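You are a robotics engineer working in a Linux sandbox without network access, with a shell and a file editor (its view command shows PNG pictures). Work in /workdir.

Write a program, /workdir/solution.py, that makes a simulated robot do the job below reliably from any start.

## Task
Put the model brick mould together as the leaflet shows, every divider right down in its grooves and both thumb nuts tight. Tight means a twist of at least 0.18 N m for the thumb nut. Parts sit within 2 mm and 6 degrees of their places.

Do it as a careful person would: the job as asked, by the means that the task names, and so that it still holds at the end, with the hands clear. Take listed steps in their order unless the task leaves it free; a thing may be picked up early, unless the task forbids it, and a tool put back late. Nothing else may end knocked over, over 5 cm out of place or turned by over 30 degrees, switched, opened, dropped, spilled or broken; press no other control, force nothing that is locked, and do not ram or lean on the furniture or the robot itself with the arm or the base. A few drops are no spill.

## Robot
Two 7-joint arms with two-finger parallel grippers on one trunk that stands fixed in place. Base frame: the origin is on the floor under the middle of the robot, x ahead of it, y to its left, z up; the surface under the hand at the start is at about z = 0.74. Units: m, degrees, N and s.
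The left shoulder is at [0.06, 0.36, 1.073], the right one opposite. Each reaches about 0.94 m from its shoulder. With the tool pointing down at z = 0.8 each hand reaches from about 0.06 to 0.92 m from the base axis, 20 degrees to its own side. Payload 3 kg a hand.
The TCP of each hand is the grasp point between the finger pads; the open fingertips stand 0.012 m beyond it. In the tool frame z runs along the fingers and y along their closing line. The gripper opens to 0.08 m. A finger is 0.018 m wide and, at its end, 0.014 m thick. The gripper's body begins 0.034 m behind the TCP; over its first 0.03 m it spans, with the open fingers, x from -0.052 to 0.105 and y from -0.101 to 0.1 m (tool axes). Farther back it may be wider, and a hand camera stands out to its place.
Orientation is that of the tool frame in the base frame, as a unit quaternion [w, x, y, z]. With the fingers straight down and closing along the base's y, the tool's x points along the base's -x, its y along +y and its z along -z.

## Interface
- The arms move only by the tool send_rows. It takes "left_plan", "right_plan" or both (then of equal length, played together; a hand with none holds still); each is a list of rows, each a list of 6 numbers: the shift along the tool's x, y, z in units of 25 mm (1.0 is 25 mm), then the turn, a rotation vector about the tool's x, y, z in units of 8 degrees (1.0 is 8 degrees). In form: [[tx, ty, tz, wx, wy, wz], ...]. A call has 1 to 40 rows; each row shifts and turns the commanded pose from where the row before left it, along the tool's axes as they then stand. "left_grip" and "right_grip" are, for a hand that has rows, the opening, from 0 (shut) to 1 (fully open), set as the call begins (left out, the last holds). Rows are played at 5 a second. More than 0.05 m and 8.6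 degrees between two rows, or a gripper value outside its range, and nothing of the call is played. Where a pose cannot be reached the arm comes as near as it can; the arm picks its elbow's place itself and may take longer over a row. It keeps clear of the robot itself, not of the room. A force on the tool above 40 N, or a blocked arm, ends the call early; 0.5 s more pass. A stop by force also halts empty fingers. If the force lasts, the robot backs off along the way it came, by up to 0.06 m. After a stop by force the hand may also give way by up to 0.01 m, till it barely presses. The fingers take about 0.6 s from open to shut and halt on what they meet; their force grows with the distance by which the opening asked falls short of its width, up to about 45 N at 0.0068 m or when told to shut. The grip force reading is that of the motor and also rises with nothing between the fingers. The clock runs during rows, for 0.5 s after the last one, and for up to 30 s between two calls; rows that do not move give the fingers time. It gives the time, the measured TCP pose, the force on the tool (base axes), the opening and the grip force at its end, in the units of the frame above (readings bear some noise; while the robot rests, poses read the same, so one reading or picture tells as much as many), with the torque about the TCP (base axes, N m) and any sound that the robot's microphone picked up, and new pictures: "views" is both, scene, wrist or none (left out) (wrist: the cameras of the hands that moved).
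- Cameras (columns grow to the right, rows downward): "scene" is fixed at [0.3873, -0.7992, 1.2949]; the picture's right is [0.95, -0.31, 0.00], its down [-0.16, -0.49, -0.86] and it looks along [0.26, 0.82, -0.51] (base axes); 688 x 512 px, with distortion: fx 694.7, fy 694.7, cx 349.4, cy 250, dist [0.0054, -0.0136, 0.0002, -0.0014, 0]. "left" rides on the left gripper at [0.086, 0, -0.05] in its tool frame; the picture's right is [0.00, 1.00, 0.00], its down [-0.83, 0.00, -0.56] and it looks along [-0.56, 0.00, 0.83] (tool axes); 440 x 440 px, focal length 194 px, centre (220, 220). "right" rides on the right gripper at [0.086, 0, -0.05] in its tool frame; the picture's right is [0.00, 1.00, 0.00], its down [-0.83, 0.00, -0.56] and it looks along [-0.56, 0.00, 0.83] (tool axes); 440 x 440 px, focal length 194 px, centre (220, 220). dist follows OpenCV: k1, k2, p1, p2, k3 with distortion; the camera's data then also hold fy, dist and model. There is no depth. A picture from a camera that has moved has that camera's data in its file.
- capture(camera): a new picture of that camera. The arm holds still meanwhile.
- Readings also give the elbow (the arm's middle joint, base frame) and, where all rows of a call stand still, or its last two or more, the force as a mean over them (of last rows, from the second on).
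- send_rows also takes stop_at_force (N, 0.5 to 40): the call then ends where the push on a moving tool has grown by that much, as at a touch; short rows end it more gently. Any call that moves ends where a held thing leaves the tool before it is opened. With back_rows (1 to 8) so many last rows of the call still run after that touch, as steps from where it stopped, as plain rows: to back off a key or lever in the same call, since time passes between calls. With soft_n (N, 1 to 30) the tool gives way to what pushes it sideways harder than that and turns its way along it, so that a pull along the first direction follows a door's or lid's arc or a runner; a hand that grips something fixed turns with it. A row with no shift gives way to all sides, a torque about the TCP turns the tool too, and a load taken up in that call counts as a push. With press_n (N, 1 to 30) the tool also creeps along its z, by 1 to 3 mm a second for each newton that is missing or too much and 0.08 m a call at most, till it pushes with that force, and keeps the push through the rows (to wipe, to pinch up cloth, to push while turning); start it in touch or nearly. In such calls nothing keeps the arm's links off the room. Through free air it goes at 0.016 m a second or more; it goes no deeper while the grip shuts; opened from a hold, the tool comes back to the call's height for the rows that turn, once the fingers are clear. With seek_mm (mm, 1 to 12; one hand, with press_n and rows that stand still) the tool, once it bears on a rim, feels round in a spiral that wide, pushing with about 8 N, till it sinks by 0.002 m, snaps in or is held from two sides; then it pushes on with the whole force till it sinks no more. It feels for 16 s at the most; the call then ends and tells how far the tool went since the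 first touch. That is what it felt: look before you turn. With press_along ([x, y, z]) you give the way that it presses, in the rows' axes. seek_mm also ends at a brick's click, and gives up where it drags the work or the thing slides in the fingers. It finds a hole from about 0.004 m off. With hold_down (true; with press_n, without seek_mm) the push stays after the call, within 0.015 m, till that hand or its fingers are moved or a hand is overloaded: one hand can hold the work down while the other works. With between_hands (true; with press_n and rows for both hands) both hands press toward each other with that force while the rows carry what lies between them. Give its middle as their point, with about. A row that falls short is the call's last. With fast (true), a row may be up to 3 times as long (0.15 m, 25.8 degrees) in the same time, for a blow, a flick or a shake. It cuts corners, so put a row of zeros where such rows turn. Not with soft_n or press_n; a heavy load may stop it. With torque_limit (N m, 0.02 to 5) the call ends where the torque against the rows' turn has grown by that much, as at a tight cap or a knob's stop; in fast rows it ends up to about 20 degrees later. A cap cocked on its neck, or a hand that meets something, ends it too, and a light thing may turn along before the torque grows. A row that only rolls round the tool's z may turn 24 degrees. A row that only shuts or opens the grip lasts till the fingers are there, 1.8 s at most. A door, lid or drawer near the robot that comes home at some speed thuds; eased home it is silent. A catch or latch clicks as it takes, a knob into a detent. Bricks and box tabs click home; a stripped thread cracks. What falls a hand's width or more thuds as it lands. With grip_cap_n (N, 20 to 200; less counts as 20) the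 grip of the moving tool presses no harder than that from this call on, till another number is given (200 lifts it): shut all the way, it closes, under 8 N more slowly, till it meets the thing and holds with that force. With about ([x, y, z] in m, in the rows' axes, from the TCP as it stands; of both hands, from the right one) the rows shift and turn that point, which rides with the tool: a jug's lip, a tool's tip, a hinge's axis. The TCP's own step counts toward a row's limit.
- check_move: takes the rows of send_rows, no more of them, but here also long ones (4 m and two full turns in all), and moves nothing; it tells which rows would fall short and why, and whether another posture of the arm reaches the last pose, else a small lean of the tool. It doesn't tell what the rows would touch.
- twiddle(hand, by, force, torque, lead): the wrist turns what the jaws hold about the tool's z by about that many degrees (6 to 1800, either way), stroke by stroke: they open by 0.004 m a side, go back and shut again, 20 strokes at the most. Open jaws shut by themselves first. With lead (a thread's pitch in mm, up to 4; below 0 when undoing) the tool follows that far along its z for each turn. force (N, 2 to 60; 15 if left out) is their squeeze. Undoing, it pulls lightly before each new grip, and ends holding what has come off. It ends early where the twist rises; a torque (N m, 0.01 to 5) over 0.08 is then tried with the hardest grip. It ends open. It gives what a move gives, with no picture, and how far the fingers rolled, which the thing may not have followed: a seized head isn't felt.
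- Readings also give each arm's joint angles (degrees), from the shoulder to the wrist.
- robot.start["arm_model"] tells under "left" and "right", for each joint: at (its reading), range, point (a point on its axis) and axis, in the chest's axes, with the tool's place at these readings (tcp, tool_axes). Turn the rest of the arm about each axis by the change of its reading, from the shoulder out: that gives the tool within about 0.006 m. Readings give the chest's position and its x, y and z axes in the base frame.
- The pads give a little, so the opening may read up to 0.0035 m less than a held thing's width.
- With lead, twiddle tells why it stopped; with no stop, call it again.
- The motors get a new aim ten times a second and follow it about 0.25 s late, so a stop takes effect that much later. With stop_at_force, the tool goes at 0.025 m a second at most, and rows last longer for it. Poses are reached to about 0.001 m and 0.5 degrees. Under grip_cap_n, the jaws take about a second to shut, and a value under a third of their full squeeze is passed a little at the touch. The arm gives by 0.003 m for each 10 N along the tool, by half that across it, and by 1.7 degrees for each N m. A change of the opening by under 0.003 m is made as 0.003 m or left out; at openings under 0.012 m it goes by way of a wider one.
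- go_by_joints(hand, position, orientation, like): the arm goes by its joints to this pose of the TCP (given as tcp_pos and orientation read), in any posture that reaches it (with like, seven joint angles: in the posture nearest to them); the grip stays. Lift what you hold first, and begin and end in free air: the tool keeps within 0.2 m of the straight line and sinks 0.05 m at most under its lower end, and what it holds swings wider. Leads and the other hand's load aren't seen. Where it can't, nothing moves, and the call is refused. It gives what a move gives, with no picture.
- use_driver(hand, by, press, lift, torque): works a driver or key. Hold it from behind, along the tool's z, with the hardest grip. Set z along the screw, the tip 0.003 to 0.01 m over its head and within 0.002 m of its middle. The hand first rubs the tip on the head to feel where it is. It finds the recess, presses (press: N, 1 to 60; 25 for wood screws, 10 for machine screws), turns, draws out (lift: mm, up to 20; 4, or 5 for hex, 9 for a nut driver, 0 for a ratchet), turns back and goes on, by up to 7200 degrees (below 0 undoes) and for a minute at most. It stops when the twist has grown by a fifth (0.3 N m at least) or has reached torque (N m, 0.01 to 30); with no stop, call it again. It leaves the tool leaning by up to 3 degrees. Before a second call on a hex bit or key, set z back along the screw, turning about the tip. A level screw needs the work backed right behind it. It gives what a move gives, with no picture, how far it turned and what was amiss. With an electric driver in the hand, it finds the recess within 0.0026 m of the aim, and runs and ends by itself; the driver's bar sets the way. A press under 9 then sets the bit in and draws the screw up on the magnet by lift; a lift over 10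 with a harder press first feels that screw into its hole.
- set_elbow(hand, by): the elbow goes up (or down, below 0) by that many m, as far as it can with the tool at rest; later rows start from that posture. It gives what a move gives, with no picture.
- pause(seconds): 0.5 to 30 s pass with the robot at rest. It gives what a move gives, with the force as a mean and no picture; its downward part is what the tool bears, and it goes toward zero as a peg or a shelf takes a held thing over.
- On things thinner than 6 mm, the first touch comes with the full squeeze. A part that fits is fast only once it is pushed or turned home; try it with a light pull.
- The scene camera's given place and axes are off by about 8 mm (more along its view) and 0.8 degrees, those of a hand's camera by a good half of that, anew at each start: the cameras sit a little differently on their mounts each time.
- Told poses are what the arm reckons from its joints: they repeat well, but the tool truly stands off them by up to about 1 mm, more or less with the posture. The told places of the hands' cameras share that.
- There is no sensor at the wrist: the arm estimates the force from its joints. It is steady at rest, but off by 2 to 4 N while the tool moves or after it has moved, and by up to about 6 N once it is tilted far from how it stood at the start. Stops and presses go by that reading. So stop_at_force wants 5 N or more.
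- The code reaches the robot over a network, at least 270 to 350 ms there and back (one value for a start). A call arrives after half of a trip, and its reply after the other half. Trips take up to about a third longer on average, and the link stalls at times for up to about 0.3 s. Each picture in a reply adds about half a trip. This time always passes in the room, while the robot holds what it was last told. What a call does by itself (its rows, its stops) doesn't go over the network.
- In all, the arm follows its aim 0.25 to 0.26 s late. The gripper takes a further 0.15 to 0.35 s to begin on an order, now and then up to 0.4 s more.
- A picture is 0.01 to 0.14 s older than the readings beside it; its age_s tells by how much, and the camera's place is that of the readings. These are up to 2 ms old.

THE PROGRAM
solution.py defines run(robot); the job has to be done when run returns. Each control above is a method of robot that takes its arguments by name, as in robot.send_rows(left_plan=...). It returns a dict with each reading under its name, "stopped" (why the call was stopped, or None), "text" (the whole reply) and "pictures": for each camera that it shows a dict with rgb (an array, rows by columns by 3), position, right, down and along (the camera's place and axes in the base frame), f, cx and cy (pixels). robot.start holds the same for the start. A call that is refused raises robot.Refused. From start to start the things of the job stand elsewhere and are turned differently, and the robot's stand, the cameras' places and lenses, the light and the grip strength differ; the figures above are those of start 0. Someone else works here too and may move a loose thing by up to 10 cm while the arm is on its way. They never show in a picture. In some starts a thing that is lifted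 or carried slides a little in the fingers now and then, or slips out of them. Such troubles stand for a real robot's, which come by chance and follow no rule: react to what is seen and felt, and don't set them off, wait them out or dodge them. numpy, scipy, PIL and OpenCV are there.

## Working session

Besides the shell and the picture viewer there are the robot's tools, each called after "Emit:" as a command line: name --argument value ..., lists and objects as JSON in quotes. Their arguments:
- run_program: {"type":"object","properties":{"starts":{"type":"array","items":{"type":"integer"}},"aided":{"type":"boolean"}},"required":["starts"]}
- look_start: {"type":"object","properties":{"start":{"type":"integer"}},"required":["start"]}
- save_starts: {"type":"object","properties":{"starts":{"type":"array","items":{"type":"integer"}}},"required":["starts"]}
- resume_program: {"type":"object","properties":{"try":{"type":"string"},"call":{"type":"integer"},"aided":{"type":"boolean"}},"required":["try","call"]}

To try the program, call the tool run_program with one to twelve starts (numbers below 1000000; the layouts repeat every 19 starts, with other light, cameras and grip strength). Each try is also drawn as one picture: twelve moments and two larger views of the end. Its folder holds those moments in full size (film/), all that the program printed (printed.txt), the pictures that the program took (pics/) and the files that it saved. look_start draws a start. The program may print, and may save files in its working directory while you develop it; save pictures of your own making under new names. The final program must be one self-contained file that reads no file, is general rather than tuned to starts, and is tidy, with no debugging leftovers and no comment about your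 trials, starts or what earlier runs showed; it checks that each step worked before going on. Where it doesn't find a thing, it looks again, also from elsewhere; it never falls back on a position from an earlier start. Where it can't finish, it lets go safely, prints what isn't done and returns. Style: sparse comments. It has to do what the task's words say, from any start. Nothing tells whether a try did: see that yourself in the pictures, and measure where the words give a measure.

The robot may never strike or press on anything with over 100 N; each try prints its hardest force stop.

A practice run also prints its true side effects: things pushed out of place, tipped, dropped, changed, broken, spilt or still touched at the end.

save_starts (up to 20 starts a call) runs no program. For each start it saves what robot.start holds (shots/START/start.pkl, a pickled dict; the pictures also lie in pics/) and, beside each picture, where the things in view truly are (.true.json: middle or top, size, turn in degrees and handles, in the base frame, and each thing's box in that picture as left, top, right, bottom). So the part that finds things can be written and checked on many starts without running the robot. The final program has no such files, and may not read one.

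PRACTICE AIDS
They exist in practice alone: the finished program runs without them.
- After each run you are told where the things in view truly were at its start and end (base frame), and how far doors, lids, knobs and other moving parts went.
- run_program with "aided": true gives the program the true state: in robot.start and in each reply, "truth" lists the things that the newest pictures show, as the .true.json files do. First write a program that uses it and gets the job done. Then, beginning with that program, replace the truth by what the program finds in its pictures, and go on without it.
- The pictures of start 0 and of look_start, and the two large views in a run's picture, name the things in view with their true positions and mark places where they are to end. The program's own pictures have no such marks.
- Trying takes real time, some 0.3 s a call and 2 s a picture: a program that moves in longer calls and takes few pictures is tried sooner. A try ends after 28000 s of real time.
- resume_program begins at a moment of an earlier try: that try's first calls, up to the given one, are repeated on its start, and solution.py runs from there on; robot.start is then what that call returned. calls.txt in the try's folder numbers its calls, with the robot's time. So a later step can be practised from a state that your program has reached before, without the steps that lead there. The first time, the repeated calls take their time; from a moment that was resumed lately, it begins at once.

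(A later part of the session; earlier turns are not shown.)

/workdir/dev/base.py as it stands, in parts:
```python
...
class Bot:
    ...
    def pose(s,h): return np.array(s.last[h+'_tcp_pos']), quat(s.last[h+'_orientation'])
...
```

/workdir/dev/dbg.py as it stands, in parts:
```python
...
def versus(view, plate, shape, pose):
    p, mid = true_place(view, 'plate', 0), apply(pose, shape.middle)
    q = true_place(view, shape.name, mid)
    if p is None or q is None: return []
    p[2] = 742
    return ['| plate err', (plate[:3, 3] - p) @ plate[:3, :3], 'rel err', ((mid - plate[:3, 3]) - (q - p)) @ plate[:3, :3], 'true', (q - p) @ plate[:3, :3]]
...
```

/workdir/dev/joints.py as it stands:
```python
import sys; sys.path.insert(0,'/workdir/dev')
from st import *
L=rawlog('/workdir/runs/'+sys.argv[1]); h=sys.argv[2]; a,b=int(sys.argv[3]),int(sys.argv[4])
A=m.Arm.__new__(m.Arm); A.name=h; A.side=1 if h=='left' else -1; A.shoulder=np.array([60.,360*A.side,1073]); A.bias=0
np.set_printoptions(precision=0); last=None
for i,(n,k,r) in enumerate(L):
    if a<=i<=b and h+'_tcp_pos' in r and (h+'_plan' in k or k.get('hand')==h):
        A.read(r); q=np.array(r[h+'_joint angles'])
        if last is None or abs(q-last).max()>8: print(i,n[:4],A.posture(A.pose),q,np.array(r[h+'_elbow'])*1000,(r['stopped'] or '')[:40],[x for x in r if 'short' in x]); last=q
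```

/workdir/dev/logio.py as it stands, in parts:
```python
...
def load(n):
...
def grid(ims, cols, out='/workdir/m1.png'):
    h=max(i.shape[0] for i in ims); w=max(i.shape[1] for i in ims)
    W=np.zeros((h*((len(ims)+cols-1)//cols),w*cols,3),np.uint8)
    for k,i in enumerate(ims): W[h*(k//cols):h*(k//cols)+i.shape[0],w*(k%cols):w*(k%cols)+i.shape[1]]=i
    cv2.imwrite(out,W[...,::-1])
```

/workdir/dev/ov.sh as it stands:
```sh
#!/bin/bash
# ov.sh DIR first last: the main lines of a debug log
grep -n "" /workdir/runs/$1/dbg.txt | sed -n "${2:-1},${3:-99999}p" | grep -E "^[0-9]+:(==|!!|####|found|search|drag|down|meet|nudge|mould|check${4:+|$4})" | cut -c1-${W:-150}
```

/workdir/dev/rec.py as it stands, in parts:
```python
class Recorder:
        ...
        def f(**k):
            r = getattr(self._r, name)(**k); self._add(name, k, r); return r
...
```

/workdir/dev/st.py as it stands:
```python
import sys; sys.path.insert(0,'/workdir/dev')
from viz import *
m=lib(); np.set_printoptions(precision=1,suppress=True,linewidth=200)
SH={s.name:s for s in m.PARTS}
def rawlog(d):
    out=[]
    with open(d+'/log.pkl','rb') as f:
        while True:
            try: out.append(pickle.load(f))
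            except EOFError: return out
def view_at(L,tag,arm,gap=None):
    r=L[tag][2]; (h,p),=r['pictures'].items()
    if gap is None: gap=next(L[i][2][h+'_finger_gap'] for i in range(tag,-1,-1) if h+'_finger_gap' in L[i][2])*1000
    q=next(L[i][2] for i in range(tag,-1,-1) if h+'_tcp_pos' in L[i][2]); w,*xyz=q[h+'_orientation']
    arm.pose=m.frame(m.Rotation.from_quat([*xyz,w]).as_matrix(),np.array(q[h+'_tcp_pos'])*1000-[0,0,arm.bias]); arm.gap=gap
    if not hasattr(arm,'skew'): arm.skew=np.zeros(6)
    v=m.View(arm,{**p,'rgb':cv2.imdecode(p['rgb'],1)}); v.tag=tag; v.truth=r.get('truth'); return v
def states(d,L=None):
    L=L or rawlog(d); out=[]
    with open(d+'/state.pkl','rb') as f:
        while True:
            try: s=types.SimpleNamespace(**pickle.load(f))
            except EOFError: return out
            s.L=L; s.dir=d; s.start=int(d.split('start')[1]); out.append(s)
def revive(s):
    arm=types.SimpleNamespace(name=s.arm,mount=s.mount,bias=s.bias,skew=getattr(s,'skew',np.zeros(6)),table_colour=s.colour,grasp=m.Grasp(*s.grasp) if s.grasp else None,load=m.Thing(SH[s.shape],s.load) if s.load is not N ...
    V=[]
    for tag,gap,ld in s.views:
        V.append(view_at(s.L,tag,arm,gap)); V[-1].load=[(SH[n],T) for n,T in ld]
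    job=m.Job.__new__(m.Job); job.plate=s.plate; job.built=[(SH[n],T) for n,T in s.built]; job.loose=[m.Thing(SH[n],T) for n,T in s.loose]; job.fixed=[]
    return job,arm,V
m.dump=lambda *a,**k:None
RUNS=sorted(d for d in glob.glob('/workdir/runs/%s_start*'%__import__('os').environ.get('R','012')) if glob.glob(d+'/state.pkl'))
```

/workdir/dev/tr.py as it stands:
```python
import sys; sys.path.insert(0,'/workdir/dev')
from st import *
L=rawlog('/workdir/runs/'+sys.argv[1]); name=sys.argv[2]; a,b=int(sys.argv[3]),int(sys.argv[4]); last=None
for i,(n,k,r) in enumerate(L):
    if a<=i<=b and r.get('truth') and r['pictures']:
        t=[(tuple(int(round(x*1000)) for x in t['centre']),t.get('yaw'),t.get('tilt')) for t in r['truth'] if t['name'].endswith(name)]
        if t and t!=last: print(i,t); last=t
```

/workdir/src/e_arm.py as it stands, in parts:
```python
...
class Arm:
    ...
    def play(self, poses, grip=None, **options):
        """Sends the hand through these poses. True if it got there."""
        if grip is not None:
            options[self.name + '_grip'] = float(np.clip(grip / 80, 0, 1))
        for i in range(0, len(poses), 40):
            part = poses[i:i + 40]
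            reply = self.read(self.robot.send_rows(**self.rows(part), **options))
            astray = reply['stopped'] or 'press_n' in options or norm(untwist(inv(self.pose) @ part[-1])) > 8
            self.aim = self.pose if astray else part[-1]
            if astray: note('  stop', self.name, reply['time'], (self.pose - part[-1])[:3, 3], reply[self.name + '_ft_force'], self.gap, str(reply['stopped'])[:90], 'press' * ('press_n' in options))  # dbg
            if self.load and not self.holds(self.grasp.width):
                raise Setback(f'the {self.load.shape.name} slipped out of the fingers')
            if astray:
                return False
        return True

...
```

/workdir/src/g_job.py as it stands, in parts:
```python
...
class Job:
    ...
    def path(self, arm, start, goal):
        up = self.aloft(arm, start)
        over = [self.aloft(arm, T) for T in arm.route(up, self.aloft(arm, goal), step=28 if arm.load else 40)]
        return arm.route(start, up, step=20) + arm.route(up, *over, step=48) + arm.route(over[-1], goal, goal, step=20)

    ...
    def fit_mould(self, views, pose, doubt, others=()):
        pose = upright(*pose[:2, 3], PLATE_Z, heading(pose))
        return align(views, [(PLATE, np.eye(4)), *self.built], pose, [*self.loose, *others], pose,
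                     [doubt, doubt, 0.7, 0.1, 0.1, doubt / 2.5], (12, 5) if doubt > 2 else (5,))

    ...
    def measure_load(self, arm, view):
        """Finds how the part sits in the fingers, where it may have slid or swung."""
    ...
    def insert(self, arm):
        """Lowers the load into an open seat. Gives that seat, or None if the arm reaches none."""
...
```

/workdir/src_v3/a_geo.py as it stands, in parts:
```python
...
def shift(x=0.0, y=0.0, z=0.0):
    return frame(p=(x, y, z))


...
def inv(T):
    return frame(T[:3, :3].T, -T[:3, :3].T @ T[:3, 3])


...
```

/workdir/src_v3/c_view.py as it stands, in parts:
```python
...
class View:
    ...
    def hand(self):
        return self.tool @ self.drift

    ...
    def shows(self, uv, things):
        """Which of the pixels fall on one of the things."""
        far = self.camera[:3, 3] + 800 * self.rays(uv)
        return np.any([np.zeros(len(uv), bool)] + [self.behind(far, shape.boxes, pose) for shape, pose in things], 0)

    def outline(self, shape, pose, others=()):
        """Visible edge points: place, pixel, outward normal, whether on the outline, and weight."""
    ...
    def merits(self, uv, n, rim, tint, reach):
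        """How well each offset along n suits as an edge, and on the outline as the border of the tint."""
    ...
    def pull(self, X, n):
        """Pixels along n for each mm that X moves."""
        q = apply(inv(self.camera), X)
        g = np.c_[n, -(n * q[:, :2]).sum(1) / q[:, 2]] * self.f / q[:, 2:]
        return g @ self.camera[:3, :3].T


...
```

Emit:
run_program --starts '[52,53,54,55,56,57]' --aided true

```text
start 52: the program ran to its end; ended at 1172 s after 385 calls; force stops 0; side effects: none; picture: runs/015_start52/film.png
truly, at the start (base frame, m): mould plate middle [0.656, 0.068, 0.768], turned -113.0 degrees; slotted spine middle [0.786, 0.356, 0.764], turned -93.0 degrees; mould divider middle [0.585, 0.428, 0.769], turned -93.0 degrees; mould divider middle [0.578, 0.308, 0.769], turned -93.0 degrees; mould divider middle [0.65, 0.424, 0.769], turned -93.0 degrees; mould divider middle [0.643, 0.304, 0.769], turned -93.0 degrees; mould divider middle [0.712, 0.36, 0.769], turned -93.0 degrees; side rail middle [0.75, -0.22, 0.762], turned -90.0 degrees; clamp bar middle [0.635, -0.13, 0.752], turned -90.0 degrees; side rail middle [0.815, -0.22, 0.762], turned -90.0 degrees; clamp bar middle [0.635, -0.19, 0.752], turned -90.0 degrees; thumb nut middle [0.6, -0.255, 0.761], turned -90.0 degrees; thumb nut middle [0.66, -0.305, 0.761], turned -90.0 degrees; divider parts board middle [0.692, 0.361, 0.75], turned -93.0 degrees; clamp parts board middle [0.71, -0.22, 0.744], turned -90.0 degrees
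truly, at the end (base frame, m): mould plate middle [0.654, 0.068, 0.768], turned -114.0 degrees; slotted spine middle [0.654, 0.068, 0.767], turned -113.0 degrees; mould divider middle [0.684, 0.138, 0.777], turned 156.0 degrees; mould divider middle [0.64, 0.033, 0.777], turned 156.0 degrees; mould divider middle [0.67, 0.103, 0.777], turned 156.0 degrees; mould divider middle [0.624, -0.001, 0.777], turned 157.0 degrees; mould divider middle [0.655, 0.068, 0.777], turned 156.0 degrees; side rail middle [0.631, 0.078, 0.767], turned -113.0 degrees; clamp bar middle [0.616, -0.02, 0.782], turned -114.0 degrees; side rail middle [0.677, 0.058, 0.767], turned 66.0 degrees; clamp bar middle [0.693, 0.157, 0.782], turned -113.0 degrees; thumb nut middle [0.615, -0.021, 0.8], turned -112.0 degrees; thumb nut middle [0.693, 0.157, 0.8], turned -127.0 degrees; divider parts board middle [0.692, 0.361, 0.75], turned -93.0 degrees; clamp parts board middle [0.71, -0.22, 0.744], turned -90.0 degrees
the spine is not where it was
the spine slipped out of the fingers
the nut slipped out of the fingers
the nut is not where it was
The mould is together and both nuts are tight.

start 53: the program ran to its end; ended at 381 s after 154 calls; force stops 0; side effects: mld spine is still touched; picture: runs/015_start53/film.png
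truly, at the start (base frame, m): mould plate middle [0.663, 0.055, 0.768], turned -78.0 degrees; slotted spine middle [0.81, 0.363, 0.764], turned -91.0 degrees; mould divider middle [0.606, 0.427, 0.769], turned -91.0 degrees; mould divider middle [0.604, 0.307, 0.769], turned -91.0 degrees; mould divider middle [0.671, 0.426, 0.769], turned -91.0 degrees; mould divider middle [0.669, 0.306, 0.769], turned -91.0 degrees; mould divider middle [0.735, 0.365, 0.769], turned -91.0 degrees; side rail middle [0.752, -0.223, 0.762], turned -91.0 degrees; clamp bar middle [0.639, -0.131, 0.752], turned -91.0 degrees; side rail middle [0.817, -0.225, 0.762], turned -91.0 degrees; clamp bar middle [0.638, -0.191, 0.752], turned -91.0 degrees; thumb nut middle [0.601, -0.255, 0.761], turned -91.0 degrees; thumb nut middle [0.66, -0.306, 0.761], turned -91.0 degrees; divider parts board middle [0.715, 0.365, 0.75], turned -91.0 degrees; clamp parts board middle [0.712, -0.222, 0.744], turned -91.0 degrees
truly, at the end (base frame, m): mould plate middle [0.663, 0.055, 0.768], turned -78.0 degrees; slotted spine middle [0.592, -0.481, 0.919], turned -180.0 degrees; mould divider middle [0.606, 0.427, 0.769], turned -91.0 degrees; mould divider middle [0.604, 0.307, 0.769], turned -91.0 degrees; mould divider middle [0.669, 0.306, 0.769], turned -91.0 degrees; mould divider middle [0.735, 0.365, 0.769], turned -91.0 degrees; side rail middle [0.752, -0.223, 0.762], turned -91.0 degrees; clamp bar middle [0.639, -0.131, 0.752], turned -91.0 degrees; side rail middle [0.817, -0.225, 0.762], turned -91.0 degrees; clamp bar middle [0.638, -0.191, 0.752], turned -91.0 degrees; thumb nut middle [0.601, -0.255, 0.761], turned -91.0 degrees; thumb nut middle [0.66, -0.306, 0.761], turned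 -91.0 degrees; divider parts board middle [0.715, 0.365, 0.75], turned -91.0 degrees; clamp parts board middle [0.712, -0.222, 0.744], turned -91.0 degrees
the spine slipped out of the fingers
the left hand did not get there
the left hand did not get there
the right hand did not get there
the right hand did not get there
the right hand did not get there
the right hand did not get there
the right hand did not get there
the right hand did not get there
the right hand did not get there
the right hand did not get there
the right hand did not get there
Giving up: the spine could not be fitted
the right hand did not get there
Not done: spine, rail, rail, divider, divider, divider, divider, divider, bar, bar, nut, nut

start 54: the program ran to its end; ended at 735 s after 335 calls; force stops 1, the hardest at 40 N; side effects: none; picture: runs/015_start54/film.png
truly, at the start (base frame, m): mould plate middle [0.674, 0.108, 0.768], turned -75.0 degrees; slotted spine middle [0.802, 0.395, 0.764], turned -95.0 degrees; mould divider middle [0.603, 0.473, 0.769], turned -95.0 degrees; mould divider middle [0.592, 0.354, 0.769], turned -95.0 degrees; mould divider middle [0.668, 0.468, 0.769], turned -95.0 degrees; mould divider middle [0.657, 0.348, 0.769], turned -95.0 degrees; mould divider middle [0.727, 0.402, 0.769], turned -95.0 degrees; side rail middle [0.75, -0.17, 0.762], turned -90.0 degrees; clamp bar middle [0.635, -0.08, 0.752], turned -90.0 degrees; side rail middle [0.815, -0.17, 0.762], turned -90.0 degrees; clamp bar middle [0.635, -0.14, 0.752], turned -90.0 degrees; thumb nut middle [0.6, -0.205, 0.761], turned -90.0 degrees; thumb nut middle [0.66, -0.255, 0.761], turned -90.0 degrees; clamp parts board middle [0.71, -0.17, 0.744], turned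 -90.0 degrees; divider parts board middle [0.707, 0.404, 0.75], turned -95.0 degrees
truly, at the end (base frame, m): mould plate middle [0.674, 0.108, 0.768], turned -75.0 degrees; slotted spine middle [0.674, 0.108, 0.767], turned -75.0 degrees; mould divider middle [0.603, 0.474, 0.769], turned -95.0 degrees; mould divider middle [0.674, 0.109, 0.777], turned -165.0 degrees; mould divider middle [0.469, 0.029, 0.759], turned -90.0 degrees; mould divider middle [0.684, 0.072, 0.777], turned -165.0 degrees; mould divider middle [0.665, 0.145, 0.777], turned -165.0 degrees; side rail middle [0.65, 0.102, 0.767], turned -75.0 degrees; clamp bar middle [0.635, -0.08, 0.752], turned -90.0 degrees; side rail middle [0.699, 0.115, 0.767], turned 105.0 degrees; clamp bar middle [0.635, -0.14, 0.752], turned -90.0 degrees; thumb nut middle [0.6, -0.205, 0.761], turned -90.0 degrees; thumb nut middle [0.66, -0.255, 0.761], turned -90.0 degrees; divider parts board middle [0.707, 0.404, 0.75], turned -95.0 degrees; clamp parts board middle [0.71, -0.17, 0.744], turned -90.0 degrees
the spine slipped out of the fingers
the rail is not where it was
the divider is not where it was
the left hand did not get there
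the left hand did not get there
the left hand did not get there
the left hand did not get there
the left hand did not get there
the left hand did not get there
the left hand did not get there
the left hand did not get there
the left hand did not get there
the left hand did not get there
the left hand did not get there
the left hand did not get there
Giving up: the divider could not be fitted
Not done: divider, divider, bar, bar, nut, nut

start 55: the program ran to its end; ended at 1663 s after 382 calls; force stops 0; side effects: none; picture: runs/015_start55/film.png
truly, at the start (base frame, m): mould plate middle [0.691, -0.029, 0.768], turned -122.0 degrees; slotted spine middle [0.793, 0.253, 0.764], turned -87.0 degrees; mould divider middle [0.586, 0.304, 0.769], turned -87.0 degrees; mould divider middle [0.591, 0.184, 0.769], turned -87.0 degrees; mould divider middle [0.651, 0.307, 0.769], turned -87.0 degrees; mould divider middle [0.656, 0.187, 0.769], turned -87.0 degrees; mould divider middle [0.718, 0.25, 0.769], turned -87.0 degrees; side rail middle [0.755, -0.32, 0.762], turned -89.0 degrees; clamp bar middle [0.639, -0.231, 0.752], turned -89.0 degrees; side rail middle [0.82, -0.319, 0.762], turned -89.0 degrees; clamp bar middle [0.64, -0.291, 0.752], turned -89.0 degrees; thumb nut middle [0.606, -0.357, 0.761], turned -89.0 degrees; thumb nut middle [0.667, -0.406, 0.761], turned -89.0 degrees; divider parts board middle [0.698, 0.249, 0.75], turned -87.0 degrees; clamp parts board middle [0.715, -0.32, 0.744], turned -89.0 degrees; mould leaflet middle [0.973, 0.048, 0.873], turned -92.0 degrees
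truly, at the end (base frame, m): mould plate middle [0.691, -0.029, 0.768], turned -122.0 degrees; slotted spine middle [0.717, 0.027, 0.772], turned -117.0 degrees; mould divider middle [0.586, 0.304, 0.769], turned -87.0 degrees; mould divider middle [0.591, 0.184, 0.769], turned -87.0 degrees; mould divider middle [0.651, 0.307, 0.769], turned -87.0 degrees; mould divider middle [0.656, 0.187, 0.769], turned -87.0 degrees; mould divider middle [0.718, 0.25, 0.769], turned -87.0 degrees; side rail middle [0.755, -0.32, 0.762], turned -89.0 degrees; clamp bar middle [0.639, -0.231, 0.752], turned -89.0 degrees; side rail middle [0.82, -0.319, 0.762], turned -89.0 degrees; clamp bar middle [0.64, -0.291, 0.752], turned -89.0 degrees; thumb nut middle [0.606, -0.357, 0.761], turned -89.0 degrees; thumb nut middle [0.667, -0.406, 0.761], turned -89.0 degrees; clamp parts board middle [0.715, -0.32, 0.744], turned -89.0 degrees; divider parts board middle [0.698, 0.249, 0.75], turned -87.0 degrees; sealed plaster tub middle [0.985, 0.565, 0.803], turned -75.0 degrees
the spine slipped out of the fingers
a spine is not to be found
a spine is not to be found
a spine is not to be found
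a spine is not to be found
a spine is not to be found
a spine is not to be found
The mould is together and both nuts are tight.

start 56: the program ran to its end; ended at 1601 s after 538 calls; force stops 1, the hardest at 40 N; side effects: none; picture: runs/015_start56/film.png
truly, at the start (base frame, m): mould plate middle [0.672, 0.149, 0.768], turned -93.0 degrees; slotted spine middle [0.775, 0.443, 0.764], turned -90.0 degrees; mould divider middle [0.57, 0.505, 0.769], turned -90.0 degrees; mould divider middle [0.569, 0.385, 0.769], turned -90.0 degrees; mould divider middle [0.635, 0.504, 0.769], turned -90.0 degrees; mould divider middle [0.634, 0.384, 0.769], turned -90.0 degrees; mould divider middle [0.7, 0.444, 0.769], turned -90.0 degrees; side rail middle [0.75, -0.12, 0.762], turned -90.0 degrees; clamp bar middle [0.635, -0.03, 0.752], turned -90.0 degrees; side rail middle [0.815, -0.12, 0.762], turned -90.0 degrees; clamp bar middle [0.635, -0.09, 0.752], turned -90.0 degrees; thumb nut middle [0.6, -0.155, 0.761], turned -90.0 degrees; thumb nut middle [0.66, -0.205, 0.761], turned -90.0 degrees; divider parts board middle [0.68, 0.444, 0.75], turned -90.0 degrees; clamp parts board middle [0.71, -0.12, 0.744], turned -90.0 degrees
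truly, at the end (base frame, m): mould plate middle [0.672, 0.15, 0.768], turned -93.0 degrees; slotted spine middle [0.672, 0.15, 0.767], turned 87.0 degrees; mould divider middle [0.675, 0.227, 0.777], turned 176.0 degrees; mould divider middle [0.67, 0.113, 0.777], turned 177.0 degrees; mould divider middle [0.674, 0.188, 0.777], turned 177.0 degrees; mould divider middle [0.668, 0.075, 0.777], turned 177.0 degrees; mould divider middle [0.672, 0.15, 0.777], turned 177.0 degrees; side rail middle [0.647, 0.152, 0.767], turned -93.0 degrees; clamp bar middle [0.668, 0.054, 0.782], turned -93.0 degrees; side rail middle [0.697, 0.149, 0.767], turned 87.0 degrees; clamp bar middle [0.677, 0.247, 0.782], turned -93.0 degrees; thumb nut middle [0.667, 0.053, 0.8], turned -85.0 degrees; thumb nut middle [0.677, 0.247, 0.8], turned -45.0 degrees; divider parts board middle [0.679, 0.444, 0.75], turned -90.0 degrees; clamp parts board middle [0.71, -0.12, 0.744], turned -90.0 degrees
the spine slipped out of the fingers
the spine slipped out of the fingers
the spine slipped out of the fingers
the spine has been moved
the bar slipped out of the fingers
the nut slipped out of the fingers
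the nut slipped out of the fingers
the nut slipped out of the fingers
The mould is together and both nuts are tight.

start 57: the program ran to its end; ended at 964 s after 389 calls; force stops 0; side effects: none; picture: runs/015_start57/film.png
truly, at the start (base frame, m): mould plate middle [0.695, 0.023, 0.768], turned -115.0 degrees; slotted spine middle [0.775, 0.305, 0.764], turned -98.0 degrees; mould divider middle [0.579, 0.391, 0.769], turned -98.0 degrees; mould divider middle [0.564, 0.272, 0.769], turned -98.0 degrees; mould divider middle [0.644, 0.383, 0.769], turned -98.0 degrees; mould divider middle [0.628, 0.264, 0.769], turned -98.0 degrees; mould divider middle [0.701, 0.315, 0.769], turned -98.0 degrees; side rail middle [0.749, -0.264, 0.762], turned -92.0 degrees; clamp bar middle [0.636, -0.171, 0.752], turned -92.0 degrees; side rail middle [0.814, -0.266, 0.762], turned -92.0 degrees; clamp bar middle [0.635, -0.231, 0.752], turned -92.0 degrees; thumb nut middle [0.598, -0.295, 0.761], turned -92.0 degrees; thumb nut middle [0.656, -0.346, 0.761], turned -92.0 degrees; divider parts board middle [0.681, 0.318, 0.75], turned -98.0 degrees; clamp parts board middle [0.709, -0.263, 0.744], turned -92.0 degrees
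truly, at the end (base frame, m): mould plate middle [0.695, 0.024, 0.768], turned -116.0 degrees; slotted spine middle [0.696, 0.024, 0.767], turned -116.0 degrees; mould divider middle [0.729, 0.092, 0.777], turned 155.0 degrees; mould divider middle [0.68, -0.011, 0.777], turned 154.0 degrees; mould divider middle [0.712, 0.058, 0.777], turned 155.0 degrees; mould divider middle [0.663, -0.045, 0.777], turned 154.0 degrees; mould divider middle [0.696, 0.023, 0.777], turned 155.0 degrees; side rail middle [0.673, 0.034, 0.767], turned -116.0 degrees; clamp bar middle [0.639, -0.091, 0.764], turned 85.0 degrees; side rail middle [0.718, 0.013, 0.767], turned 65.0 degrees; clamp bar middle [0.635, -0.231, 0.752], turned -92.0 degrees; thumb nut middle [0.598, -0.295, 0.761], turned -92.0 degrees; thumb nut middle [0.656, -0.346, 0.761], turned -92.0 degrees; divider parts board middle [0.681, 0.318, 0.75], turned -97.0 degrees; clamp parts board middle [0.709, -0.263, 0.744], turned -92.0 degrees; sealed plaster tub middle [0.985, 0.615, 0.803], turned -75.0 degrees
the spine slipped out of the fingers
the rail is not where it was
the divider is not where it was
the divider slipped out of the fingers
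the divider is not where it was
the divider is not where it was
the bar slipped out of the fingers
the bar was missed
the bar was missed
the bar was missed
the bar was missed
the bar was missed
the bar was missed
The mould is together and both nuts are tight.
```

```bash
cd /workdir; sed -n '21,70p' runs/015_start53/dbg.txt | cut -c1-200; python3 dev/joints.py 015_start53 left 40 130;  python3 dev/joints.py 015_start53 right 40 130
```

```text
== spine left direct 74.70
pick spine left 36 True q 0.99 [ 1.1  0.3  0.2  0.1 -0.  -0.1] hand [810.2 363.  775.7 -90.9   0.1  -0. ] open 20 [ 0.  0. 26.]
  near q 1.02 1.02 [ 0.2  0.2 -0.   0.4 -0.  -0. ] [ 0.1  0.1 -0.1  0.3 -0.   0. ]
  ways 86 0 [4]
  shut -0.07 3.60
#### PLATE [-20.9   0.    0.    0.    0.    0. ]
#### DROP spine 11 16 [695.9 172.2 837.3] 43
!! the spine slipped out of the fingers
search spine [653.6  99.7 837.4]
  ways [(-14, 59, -41), (-12, 121, -10)]
found spine [644.8 -61.5 761.8] 125 top 217 q -0.01
  ways [(-6, 129, 41), (-22, 51, 45)]
found spine [632.8 -88.3 756.1] 130 top 176 q -0.17
  ways [(-18, 124, -45), (-18, 56, -43)]
found spine [658.6 -67.6 755.2] 124 top 251 q -0.10
on plate 67.48 [675.3 128.7 769.5] 0.90
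== spine left direct 132.80
pick spine left 52 False q 0.42 [-0.3 -0.2 -0.1  0.   0.5  0.1] hand [674.9 128.8 782.1 -80.1  -0.5   2. ] open 20 [ 0.  0. 26.]
  near q 0.50 0.47 [ 0.2 -0.3  0.1 -1.  -0.4 -0.1] [ 0.  -0.  -0.  -0.1  0.  -0. ]
  ways 45 0 [4]
  shut 0.23 3.60
  load 60 [ 0.2  0.   0.3  0.1 -0.1  0.1] q 0.57
  plate [ 1.2 -0.1 -0.2 -0.  -0.  -0. ] q 0.35 | plate err [-21.2   0.   -0.6] rel err [20.5 -0.4 -0.3] true [-46.9   0.6  85. ]
  stop left 186.30 [ 1.1 -2.  12.6] [-6.2, 3.3, 27.1] 3.60 None 
!! the left hand did not get there
  stop left 188.20 [ -1.    2.4 -12.7] [-0.3, 1.6, 0.6] 3.60 None 
!! the left hand did not get there
  load 64 [ 0.  -0.2  2.  -0.   0.4 -0.6] q -0.04
  swung 64 [ 4.8  0.   7.1  1.1 33.9  0.3] q -0.05
  stop left 198.10 [ 0.3 -0.9  3.3] [0.2, -0.1, 2.4] 3.70 stopped in row 15 (left hand): the force on the tool changed by as much as was asked; the  
down spine [470.  30. 740.] 0.00 [470.2  30.  768.  -90.6  -0.   -0.4] left 3.5
== spine right direct 40.40
pick spine right 71 True q 0.96 [ 2.2  0.4  0.1  0.   0.  -0.6] hand [470.  30. 766.  90.   0.   0.] open 20 [ 0.  0. 26.]
  near q 0.97 0.98 [ 0.8 -0.   0.3 -0.  -0.  -0. ] [-0.  -0.  -0.2 -0.  -0.  -0. ]
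  ways 78 0 [9]
  shut -0.39 3.60
  load 79 [ 0.1  0.1 -1.2  0.  -0.3 -0.1] q 0.46
  plate [-0.4 -0.2  0.1  0.   0.   0.2] q 0.49 | plate err [-21.6  -0.1  -0.4] rel err [21.9 -0.1  0.9] true [ 4.1  0.1 84. ]
  stop right 229.60 [ 1.7  0.2 13.7] [-4.3, -5.7, 23.8] 3.60 None 
!! the right hand did not get there
  stop right 231.50 [ -1.6   0.6 -14.2] [-1.3, 0.5, -3.3] 3.60 None 
!! the right hand did not get there
  load 83 [ 0.  -0.2  1.3  0.1 -1.6  0.3] q 0.31
  swung 83 [ -0.7  -0.1  -0.    0.2 -12.6  -0. ] q 0.54
  stop right 241.10 [0.6 0.4 5. ] [0.2, -0.2, -1.3] 3.60 stopped in row 14 (right hand): the force on the tool changed by as much as was asked; the 
down spine [470.  30. 740.] 0.00 [470.   30.7 766.   90.    0.2  12.6] left 5.1
== spine right direct 244.80
pick spine right 89 True q 0.93 [ 0.1  0.6 -0.1  0.  -0.   0.2] hand [470.  30. 766.  90.   0.   0.] open 20 [ 0.  0. 26.]
  near q 0.95 0.96 [-0.3  0.1 -0.  -0.   0.   0. ] [-0.3  0.1 -0.1 -0.   0.   0.1]
  ways 81 0 [7]
40 send [810. 364. 773. -91.  -0.   0.] [-28.  70.  44.  67. -49.  61. -71.] [ 368.  456. 1124.]  []
43 send [696. 172. 835. -82.   0.   0.] [-25.  52.  50.  98. -48.  54. -38.] [ 342.  425. 1225.]  []
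44 send [654. 100. 835. -78.   0.   0.] [-20.  50.  50. 101. -49.  53. -26.] [ 342.  395. 1234.]  []
47 send [622. 100. 871.   0.   0.  -0.] [-15.  37.  43. 110. -35.  47.  47.] [ 303.  368. 1291.]  []
49 send [645.  69. 872.  68.   0.   0.] [ -1.  37.  30. 103. -24.  47. 109.] [ 306.  322. 1284.]  []
51 send [686.  68. 840. -80.   0.   0.] [-14.  56.  50.  90. -49.  58. -29.] [ 358.  371. 1205.]  []
59 send [654. 101. 836. -78.  -0.   0.] [-20.  50.  50. 102. -48.  53. -26.] [ 342.  397. 1234.]  []
65 send [470.  29. 781. -91.  -0.  -1.] [-17.  45.  51. 126. -60.  38. -12.] [ 328.  374. 1259.]  []
69 send [591. 480. 928.  -0.  -0.   0.] [-69.  20.  57. 127. -24.  45.   4.] [ 178.  476. 1354.]  []
70 send [471.  91. 823.  90.  -0.   0.] [  7.  42.  43. 111. -42.  44. -16.] [ 309. -274. 1266.]  []
72 send [470.  28. 792.  90.  -0.  -0.] [  2.  40.  40. 120. -45.  36. -16.] [ 309. -300. 1276.]  []
78 send [664.  51. 835. 102.   0.  -0.] [  6.  58.  40.  78. -39.  58. -48.] [ 354. -278. 1189.]  []
84 send [470.  30. 778.  90.   0.  13.] [  9.  43.  38. 112. -46.  51. -14.] [ 313. -269. 1258.]  []
88 send [470.  91. 825.  90.  -0.  -0.] [  6.  41.  43. 112. -41.  42. -16.] [ 307. -275. 1270.]  []
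96 send [664.  52. 836. 102.  -0.  -0.] [  5.  58.  41.  78. -40.  59. -49.] [ 355. -278. 1188.]  []
102 send [470.  30. 780.  90.   0.  11.] [  9.  42.  37. 114. -46.  49. -14.] [ 311. -271. 1262.]  []
108 send [469.  30. 792.  90.  -0.   0.] [  2.  40.  40. 120. -45.  36. -17.] [ 309. -299. 1275.]  []
114 send [664.  52. 836. 102.   0.  -0.] [  6.  58.  40.  78. -39.  59. -49.] [ 354. -276. 1188.]  []
120 send [469.  30. 780.  90.   0.   3.] [  4.  41.  38. 118. -45.  38. -16.] [ 312. -289. 1268.]  []
```

```bash
cd /workdir; grep -n "did not get there" runs/015_start54/dbg.txt | head -1; n=$(grep -n "did not get there" runs/015_start54/dbg.txt | head -1 | cut -d: -f1); sed -n "$((n-22)),$((n+12))p" runs/015_start54/dbg.txt | cut -c1-220
```

```text
148:!! the left hand did not get there
pick divider left 196 True q 0.75 [-0.4 -0.3 -0.1 -0.4 -0.   0.5] hand [727.4 402.8 788.3  -5.7  -0.   -0.1] open 36 [ 0.  0. 38.]
  near q 0.67 0.73 [-0.1  0.   0.4  0.  -0.  -0.1] [-0.1 -0.1  0.5  0.  -0.  -0. ]
  shut -0.03 19.20
  load 205 [ 0.1  0.1  0.1 -0.1  0.5  0. ] q 0.75
  plate [-1.2  0.  -0.3 -0.1  0.2 -0. ] q 0.19 | plate err [-40.4   1.3  -0. ] rel err [39.9 -0.5  1.2] true [-62.8   1.   88. ]
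  load 207 [ 0.1  0.1  0.1 -0.1  0.5 -0. ] q 0.74
  plate [-0.  -0.2  0.1 -0.   0.   0. ] q 0.22 | plate err [-40.5   1.2   0.1] rel err [40.1  0.1  1. ] true [-40.5  -0.7  63. ]
  load 210 [ 0.1 -0.   0.1 -0.1  0.7  0.1] q 0.26
  swung 210 [ 0.1 -0.1  0.1 -0.3  0.7  0. ] q 0.26
  plate [-0.8  0.1  0.6  0.1  0.   0.6] q 0.10 | plate err [-41.2   1.7   0.6] rel err [40.7 -0.7  0.8] true [-39.1   1.5  35. ]
  depth [0.9 0.8 0.8] F [-0.2, 1.4, 7.1]
judge divider 213 [ 0.3  0.5 -0.1  0.1  0.2 -0.2] apart 0.7 q [0.58] | plate err [-39.    1.3   0.5] rel err [38.5 -0.7  0.3] true [-38.9   1.1  35.1]
== divider left direct 497.10
pick divider left 217 True q 0.68 [0.3 0.2 0.4 0.1 0.  0.1] hand [668.  468.5 787.8  -5.3  -0.    0.1] open 36 [ 0.  0. 38.]
  near q 0.69 0.71 [-0.1 -0.2  0.2  0.  -0.  -0.1] [-0.1  0.   0.4 -0.  -0.   0. ]
  shut -0.42 19.20
  load 226 [ 0.   0.  -0.2 -0.   0.   0.1] q 0.75
  plate [ 1.1 -0.  -0.7 -0.1  0.1  0.2] q 0.07 | plate err [-37.8   1.4  -0.3] rel err [37.5 -0.1  1.5] true [-101.1    1.4   89. ]
mould [674.5 108.9 742.4] -75.04 0.6992955 0.51
  load 230 [ 0.   0.  -0.2 -0.1  0.   0.1] q 0.60
  plate [-0.   0.4 -0.3 -0.  -0.1 -0.1] q 0.43 | plate err [-0.8  1.2  0.1] rel err [0.5 0.1 1.4] true [-62.9   0.2  89.1]
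  stop left 533.10 [-0.1 -2.3 11.3] [-2.6, -0.4, 22.8] 19.20 None 
!! the left hand did not get there
  stop left 534.70 [ -0.8   2.3 -12.1] [1.2, 0.6, 0.8] 19.20 None 
!! the left hand did not get there
  load 234 [-0.   0.  -0.2 -0.1  0.2  0.1] q 0.62
  stop left 544.50 [ 0.5 -0.6  6.1] [0.2, -0.3, 1.7] 19.20 stopped in row 14 (left hand): the force on the tool changed by as much as was asked; the  
down divider [470.  30. 740.] 0.00 [470.   30.  777.8   0.1  -0.1  -0.2] left 6.2
== divider left direct 548.10
pick divider left 240 True q 0.80 [-0.2  0.5  0.1 -0.   0.  -0. ] hand [470.  30. 778.   0.   0.   0.] open 36 [ 0.  0. 38.]
  near q 0.88 0.85 [ 0.1 -0.1  0.2  0.   0.   0.1] [ 0.   0.   0.3 -0.   0.   0. ]
  shut 0.33 19.20
  load 249 [ 0.2  0.   0.2 -0.1  0.2  0.2] q 0.57
  plate [-0.2  0.1 -0.1 -0.   0.1 -0. ] q 0.46 | plate err [-0.9  1.3 -0. ] rel err [ 0.3 -0.7  0.5] true [-63.    0.1  90. ]
  stop left 569.90 [ 1.6 -1.9 11. ] [-0.8, 2.7, 22.9] 19.20 None 
```

```bash
cd /workdir; python3 - <<'E'
import sys; sys.path.insert(0,'/workdir/dev')
from st import *
import re
for d,h,times in (('013_start40','right',(497.4,500.4,501.7)),('015_start53','left',(186.3,188.2))):
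    L=rawlog('/workdir/runs/'+d)
    for i,(n,k,r) in enumerate(L):
        if n=='send_rows' and any(abs(r['time']-t)<0.06 for t in times): print(i,[x for x in r if not re.match('left_|right_|chest|pict|truth|text|time',x)], r['text'][:330].replace('\n','|'),'\n')
E
cat > dev/t12.py <<'E'
from st import *
m.note=lambda *a:None
def lengthwise(job,V,pose):
    group=[(s,pose@T) for s,T in [(m.PLATE,np.eye(4)),*job.built]]; tot=w=0
    for v in V:
        for k,(s,T) in enumerate(group):
            X,uv,n,rim,share=v.outline(s,T,[*group[:k],*group[k+1:],*job.loose])
            if not len(X): continue
            rim[rim]=~v.shows((uv+2*n)[rim],[(a,S) for a,S in (*group,*job.loose) if a.tint==s.tint])
            g=v.pull(X,n); c=(g@pose[:3,0])**2/(g**2).sum(1)
            share=share*(c>0.1); tot+=share@v.merits(uv,n,rim,s.tint,2)[:,4]; w+=share.sum()
    return tot/(w+5),w
rng=np.random.default_rng(0); R=[]
for d in sorted(glob.glob('/workdir/runs/01[45]_*')):
    for s in states(d):
        if s.kind=='both' and len(s.views)==1 and rng.random()<0.7:
            job,arm,V=revive(s); v=V[0]
            if v.hand[2,3]<820: continue
            m.Job.measure_load(job,arm,v); f=job.fit_mould(V,job.plate,2.5); e=m.versus(v,f.pose,arm.load.shape,v.hand@arm.load.pose)
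            if not e or abs(e[1][0])>3: continue
            a=lengthwise(job,V,f.pose); dx=rng.choice([-1,1])*rng.uniform(12,80) if rng.random()<0.7 else rng.choice([-38,38])
            g=job.fit_mould(V,f.pose@m.shift(dx),2.5); b=lengthwise(job,V,g.pose)
            R.append((s.shape,f.quality,*a,(m.inv(f.pose)@g.pose)[0,3],g.quality,b[0]))
for sh in SH:
    A=np.array([r[1:] for r in R if r[0]==sh]); A=A[abs(A[:,3])>4]; np.set_printoptions(precision=2)
    print(sh,len(A),'q',np.sort(A[:,0])[:3],'len',np.sort(A[:,1])[:5],'w',np.sort(A[:,2])[[0,len(A)//2]].round(),'| slid q',np.sort(A[:,4])[-3:],'len',np.sort(A[:,5])[-5:])
E
cd dev; time python3 t12.py
```

```text
214 ['stopped', 'right hand out of reach, approached as far as the arm can', "right joints allow a turn about the tool's z of"] time: 497.4|left_tcp_pos: [0.5007, 0.0432, 0.8736]|left_orientation: [0.272, 0.654, 0.652, -0.272]|left_ft_force: [-2.1, -1.3, 0.1]|left_torque: [0.14, -0.15, 0.22]|left_finger_gap: 0.0195|left_grip_force: 30.0|left_joint angles: [-45.0, 51.5, 67.0, 140.9, -13.2, 5.5, -69.6]|left_elbow: [0.3028, 0.4949, 1.244]|right_tcp_pos: [0. 

215 ['stopped', 'right hand out of reach, approached as far as the arm can', "right joints allow a turn about the tool's z of"] time: 500.4|left_tcp_pos: [0.5007, 0.0433, 0.8737]|left_orientation: [0.272, 0.654, 0.652, -0.272]|left_ft_force: [-1.5, -2.0, 1.0]|left_torque: [0.1, -0.16, 0.24]|left_finger_gap: 0.0195|left_grip_force: 30.0|left_joint angles: [-45.0, 51.5, 67.0, 140.9, -13.2, 5.5, -69.6]|left_elbow: [0.3028, 0.4949, 1.244]|right_tcp_pos: [0.5 

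216 ['stopped', 'right hand out of reach, approached as far as the arm can', "right joints allow a turn about the tool's z of"] time: 501.7|left_tcp_pos: [0.5006, 0.0434, 0.8738]|left_orientation: [0.272, 0.654, 0.652, -0.272]|left_ft_force: [-1.1, -2.4, 0.1]|left_torque: [0.21, -0.01, 0.22]|left_finger_gap: 0.0195|left_grip_force: 29.3|left_joint angles: [-45.0, 51.5, 67.0, 140.9, -13.2, 5.4, -69.6]|left_elbow: [0.3028, 0.4949, 1.244]|right_tcp_pos: [0. 

61 ['stopped', "left joints allow a turn about the tool's z of"] time: 186.3|left_tcp_pos: [0.6598, 0.0735, 0.7984]|left_orientation: [0.0, 0.63, 0.777, 0.007]|left_ft_force: [-6.2, 3.3, 27.1]|left_torque: [0.18, 0.1, 0.17]|left_finger_gap: 0.0036|left_grip_force: 44.1|left_joint angles: [-14.2, 55.9, 46.8, 96.1, -51.4, 51.7, -23.8]|left_elbow: [0.3589, 0.374, 1.2029]|right_tcp_pos: [0.5889,  

62 ['stopped', "left joints allow a turn about the tool's z of"] time: 188.2|left_tcp_pos: [0.6588, 0.0759, 0.824]|left_orientation: [0.0, 0.628, 0.778, 0.004]|left_ft_force: [-0.3, 1.6, 0.6]|left_mean force: [-0.38, 1.32, 0.68]|left_torque: [-0.17, 0.18, -0.14]|left_finger_gap: 0.0036|left_grip_force: 44.1|left_joint angles: [-16.6, 53.8, 49.7, 97.4, -50.5, 53.7, -24.1]|left_elbow: [0.3532,  
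Traceback (most recent call last):
  File "/workdir/dev/t12.py", line 15, in <module>
    for s in states(d):
             ~~~~~~^^^
  File "/workdir/dev/st.py", line 20, in states
    with open(d+'/state.pkl','rb') as f:
         ~~~~^^^^^^^^^^^^^^^^^^^^^
FileNotFoundError: [Errno 2] No such file or directory: '/workdir/runs/015_start55/state.pkl'

real	1m21.437s
user	1m39.851s
sys	0m0.705s
```

```bash
cd /workdir; python3 - <<'E'
import sys; sys.path.insert(0,'/workdir/dev')
from st import *
L=rawlog('/workdir/runs/013_start40')
for i in (214,215): print([l for l in L[i][2]['text'].split('\n') if not l.startswith(('left_','right_','chest','time'))])
E
cd dev; export OMP_NUM_THREADS=1; sed -i "s/for s in states(d):/for s in (states(d) if glob.glob(d+'\/state.pkl') else []):/" t12.py; time python3 t12.py
```

```text
['right hand out of reach, approached as far as the arm can: row 3 (row 3: joint 5, 6 at its end (1 is at the shoulder); short by 0.011 m and 0.0 degrees)', "right joints allow a turn about the tool's z of: [30.0, -290.0]"]
['right hand out of reach, approached as far as the arm can: row 11 (row 11: joint 6, 7 at its end (1 is at the shoulder); short by 0.022 m and 5.0 degrees)', "right joints allow a turn about the tool's z of: [0.0, -330.0]"]
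spine 4 q [0.55 0.63 0.63] len [0.23 0.77 0.95 0.95] w [43. 58.] | slid q [0.34 0.41 0.44] len [-0.49 -0.43 -0.38 -0.32]
rail 14 q [0.33 0.45 0.46] len [0.16 0.23 0.24 0.25 0.27] w [ 99. 127.] | slid q [0.32 0.34 0.38] len [-0.2  -0.19 -0.19 -0.17 -0.11]
divider 35 q [0.46 0.47 0.47] len [0.09 0.1  0.1  0.11 0.15] w [ 78. 208.] | slid q [0.44 0.45 0.45] len [-0.02 -0.    0.05  0.07  0.08]
bar 7 q [0.44 0.45 0.48] len [0.27 0.28 0.33 0.37 0.37] w [188. 229.] | slid q [0.29 0.31 0.32] len [-0.06  0.02  0.03  0.1   0.21]
nut 17 q [0.37 0.38 0.39] len [0.22 0.22 0.23 0.23 0.25] w [227. 278.] | slid q [0.15 0.2  0.22] len [-0.21 -0.2  -0.13  0.07  0.15]
real	1m25.966s
user	1m20.698s
sys	0m0.855s
```

```bash
cd /workdir; cp solution.py /tmp/sol_keep.py; cat > solution.py <<'E'
import numpy as np
def run(robot):
    def show(tag, r): print(tag, r['right_tcp_pos'], r['right_joint angles'][6], r['stopped'], [r[k] for k in r if 'reach' in k])
    show('a', robot.send_rows(right_plan=[[0, 0, -1, 0, 0, 0]] * 4))
    show('far', robot.send_rows(right_plan=[[-1, 0, 0, 0, 0, 0]] * 20))
    show('back', robot.send_rows(right_plan=[[1, 0, 0, 0, 0, 0]] * 2 + [[0] * 6] * 2))
    show('back', robot.send_rows(right_plan=[[1, 0, 0, 0, 0, 0]] * 10 + [[0] * 6] * 2))
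    show('roll', robot.send_rows(right_plan=[[0, 0, 0, 0, 0, -1]] * 20 + [[0] * 6] * 2))
    show('unroll', robot.send_rows(right_plan=[[0, 0, 0, 0, 0, 1]] * 2 + [[0] * 6] * 2))
E
```

```text
(no output)
```

Emit:
run_program --starts '[0]' --aided true

```text
start 0: the program ran to its end; ended at 17 s after 6 calls; force stops 0; side effects: none; picture: runs/016_start0/film.png
truly, at the start (base frame, m): mould plate middle [0.695, 0.023, 0.768], turned -115.0 degrees; slotted spine middle [0.775, 0.305, 0.764], turned -98.0 degrees; mould divider middle [0.579, 0.391, 0.769], turned -98.0 degrees; mould divider middle [0.564, 0.272, 0.769], turned -98.0 degrees; mould divider middle [0.644, 0.383, 0.769], turned -98.0 degrees; mould divider middle [0.628, 0.264, 0.769], turned -98.0 degrees; mould divider middle [0.701, 0.315, 0.769], turned -98.0 degrees; side rail middle [0.749, -0.264, 0.762], turned -92.0 degrees; clamp bar middle [0.636, -0.171, 0.752], turned -92.0 degrees; side rail middle [0.814, -0.266, 0.762], turned -92.0 degrees; clamp bar middle [0.635, -0.231, 0.752], turned -92.0 degrees; thumb nut middle [0.598, -0.295, 0.761], turned -92.0 degrees; thumb nut middle [0.656, -0.346, 0.761], turned -92.0 degrees; clamp parts board middle [0.709, -0.263, 0.744], turned -92.0 degrees; divider parts board middle [0.681, 0.318, 0.75], turned -98.0 degrees
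truly, at the end (base frame, m): mould plate middle [0.695, 0.023, 0.768], turned -115.0 degrees; slotted spine middle [0.775, 0.305, 0.764], turned -98.0 degrees; mould divider middle [0.579, 0.391, 0.769], turned -98.0 degrees; mould divider middle [0.564, 0.272, 0.769], turned -98.0 degrees; mould divider middle [0.644, 0.383, 0.769], turned -98.0 degrees; mould divider middle [0.628, 0.264, 0.769], turned -98.0 degrees; mould divider middle [0.701, 0.315, 0.769], turned -98.0 degrees; side rail middle [0.749, -0.264, 0.762], turned -92.0 degrees; clamp bar middle [0.636, -0.171, 0.752], turned -92.0 degrees; side rail middle [0.814, -0.266, 0.762], turned -92.0 degrees; clamp bar middle [0.635, -0.231, 0.752], turned -92.0 degrees; thumb nut middle [0.598, -0.295, 0.761], turned -92.0 degrees; thumb nut middle [0.656, -0.346, 0.761], turned -92.0 degrees; divider parts board middle [0.681, 0.318, 0.75], turned -98.0 degrees; clamp parts board middle [0.709, -0.263, 0.744], turned -92.0 degrees
a [0.579, -0.3035, 1.1017] 6.1 None []
far [0.8262, -0.303, 1.1006] 4.3 None ['row 10 (row 10: the arm is stretched; short by 0.003 m and 0.0 degrees)']
back [0.7752, -0.3033, 1.1016] 4.5 None []
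back [0.5258, -0.3034, 1.101] 6.6 None []
roll [0.5259, -0.3032, 1.1007] -149.6 None []
unroll [0.5259, -0.3033, 1.1007] -133.8 None []
```

```bash
cd /workdir; cp /tmp/sol_keep.py solution.py; W=150 dev/ov.sh 015_start55 21 50 'on plate'; n=$(grep -n "DROP bar" runs/015_start57/dbg.txt | head -1 | cut -d: -f1); sed -n "$n,$((n+22))p" runs/015_start57/dbg.txt | cut -c1-200; python3 dev/tr.py 015_start57 bar 280 400
```

```text
21:== spine left direct 77.90
26:#### DROP spine 10 15 [732.8  71.5 837.3] 43
27:!! the spine slipped out of the fingers
28:search spine [707.   -7.7 837.1]
29:on plate 11.32 [699.4  -7.7 772.5] 0.07
30:search spine [698.9 248.7 740. ]
36:search spine [ 713.8 -320.5  740. ]
44:found spine [ 938.8 -356.   841.2] 40 top 1653 q -0.46
46:found spine [ 938.8 -356.   841.2] 40 top 1653 q -0.46
48:found spine [ 938.8 -356.   841.2] 40 top 1653 q -0.46
49:search spine [691.8 -29.5 742.2]
50:on plate 14.95 [699.7  -7.2 772.2] 0.38
#### DROP bar 6 9 [647.7 -92.2 825. ] 298
!! the bar slipped out of the fingers
search bar [651.2 -66.4 825.7]
found bar [639.3 -91.6 763.5] 93 top 603 q 0.55
== bar left stage 708.80
pick bar left 308 False q 0.39 [-0.5 -0.7  0.5 -5.   0.2  1.1] hand [638.8 -94.1 768.9 -95.3   3.4  25.3] open 25 [-0.   6.   4.5]
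  near q 0.39 0.38 [ 1.  -0.5 -0.3  2.6  0.6  3. ] [ 0.2 -0.6 -0.3  2.5  0.4  1.8]
  stop left 759.10 [-0.9 -4.1  6.9] [-0.7, -1.9, -2.8] 25.10 stopped in row 8 (left hand): the force on the tool changed by as much as was asked; the c 
  shut 6.93 25.10
!! the bar was missed
search bar [639.2 -90.7 762.4]
found bar [639.6 -91.2 763.7] 93 top 713 q 0.48
== bar left stage 765.50
pick bar left 323 False q 0.44 [-0.1  0.1  0.4 -5.4  0.5  1. ] hand [639.  -93.7 769.1 -95.7   3.   25.2] open 25 [-0.   6.   4.5]
  near q 0.43 0.44 [ 0.7 -0.9 -0.1  2.8  0.4  2.1] [ 0.1 -0.2 -0.2  2.2  0.5  1.5]
  stop left 799.00 [-0.8 -4.4  7.8] [-3.1, -2.6, -2.5] 24.90 stopped in row 8 (left hand): the force on the tool changed by as much as was asked; the c 
  shut 7.79 24.90
!! the bar was missed
search bar [639.4 -91.1 763.6]
found bar [639.5 -91.4 763.9] 87 top 673 q 0.49
== bar left stage 805.20
pick bar left 338 False q 0.44 [-0.1 -2.3 -0.5  4.2  0.5 -1.7] hand [638.9 -93.9 769.3 -95.8   3.3  25.1] open 25 [-0.   6.   4.5]
  near q 0.35 0.44 [-1.6 -0.1  0.2 -2.1  0.3 -2.3] [-0.2 -0.7  0.  -0.9  0.  -0.8]
280 [((636, -171, 752), -92.0, 0), ((635, -231, 752), -92.0, 0)]
301 [((639, -91, 764), 86.0, 90), ((635, -231, 752), -92.0, 0)]
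316 [((639, -91, 764), 85.0, 90), ((635, -231, 752), -92.0, 0)]
```

```bash
cd /workdir; python3 - <<'E'
import sys; sys.path.insert(0,'/workdir/dev')
from st import *
ims=[]
for d,tags in (('015_start55',range(44,52)),('015_start57',(303,305,308,310))):
    L=rawlog('/workdir/runs/'+d)
    for i in tags:
        for p in L[i][2]['pictures'].values():
            im=cv2.imdecode(p['rgb'],1)[:340].copy(); cv2.putText(im,str(i),(4,16),0,0.55,(255,255,0),2); ims.append(im)
grid(ims[:6],3)
E
```

```text
(no output)
```

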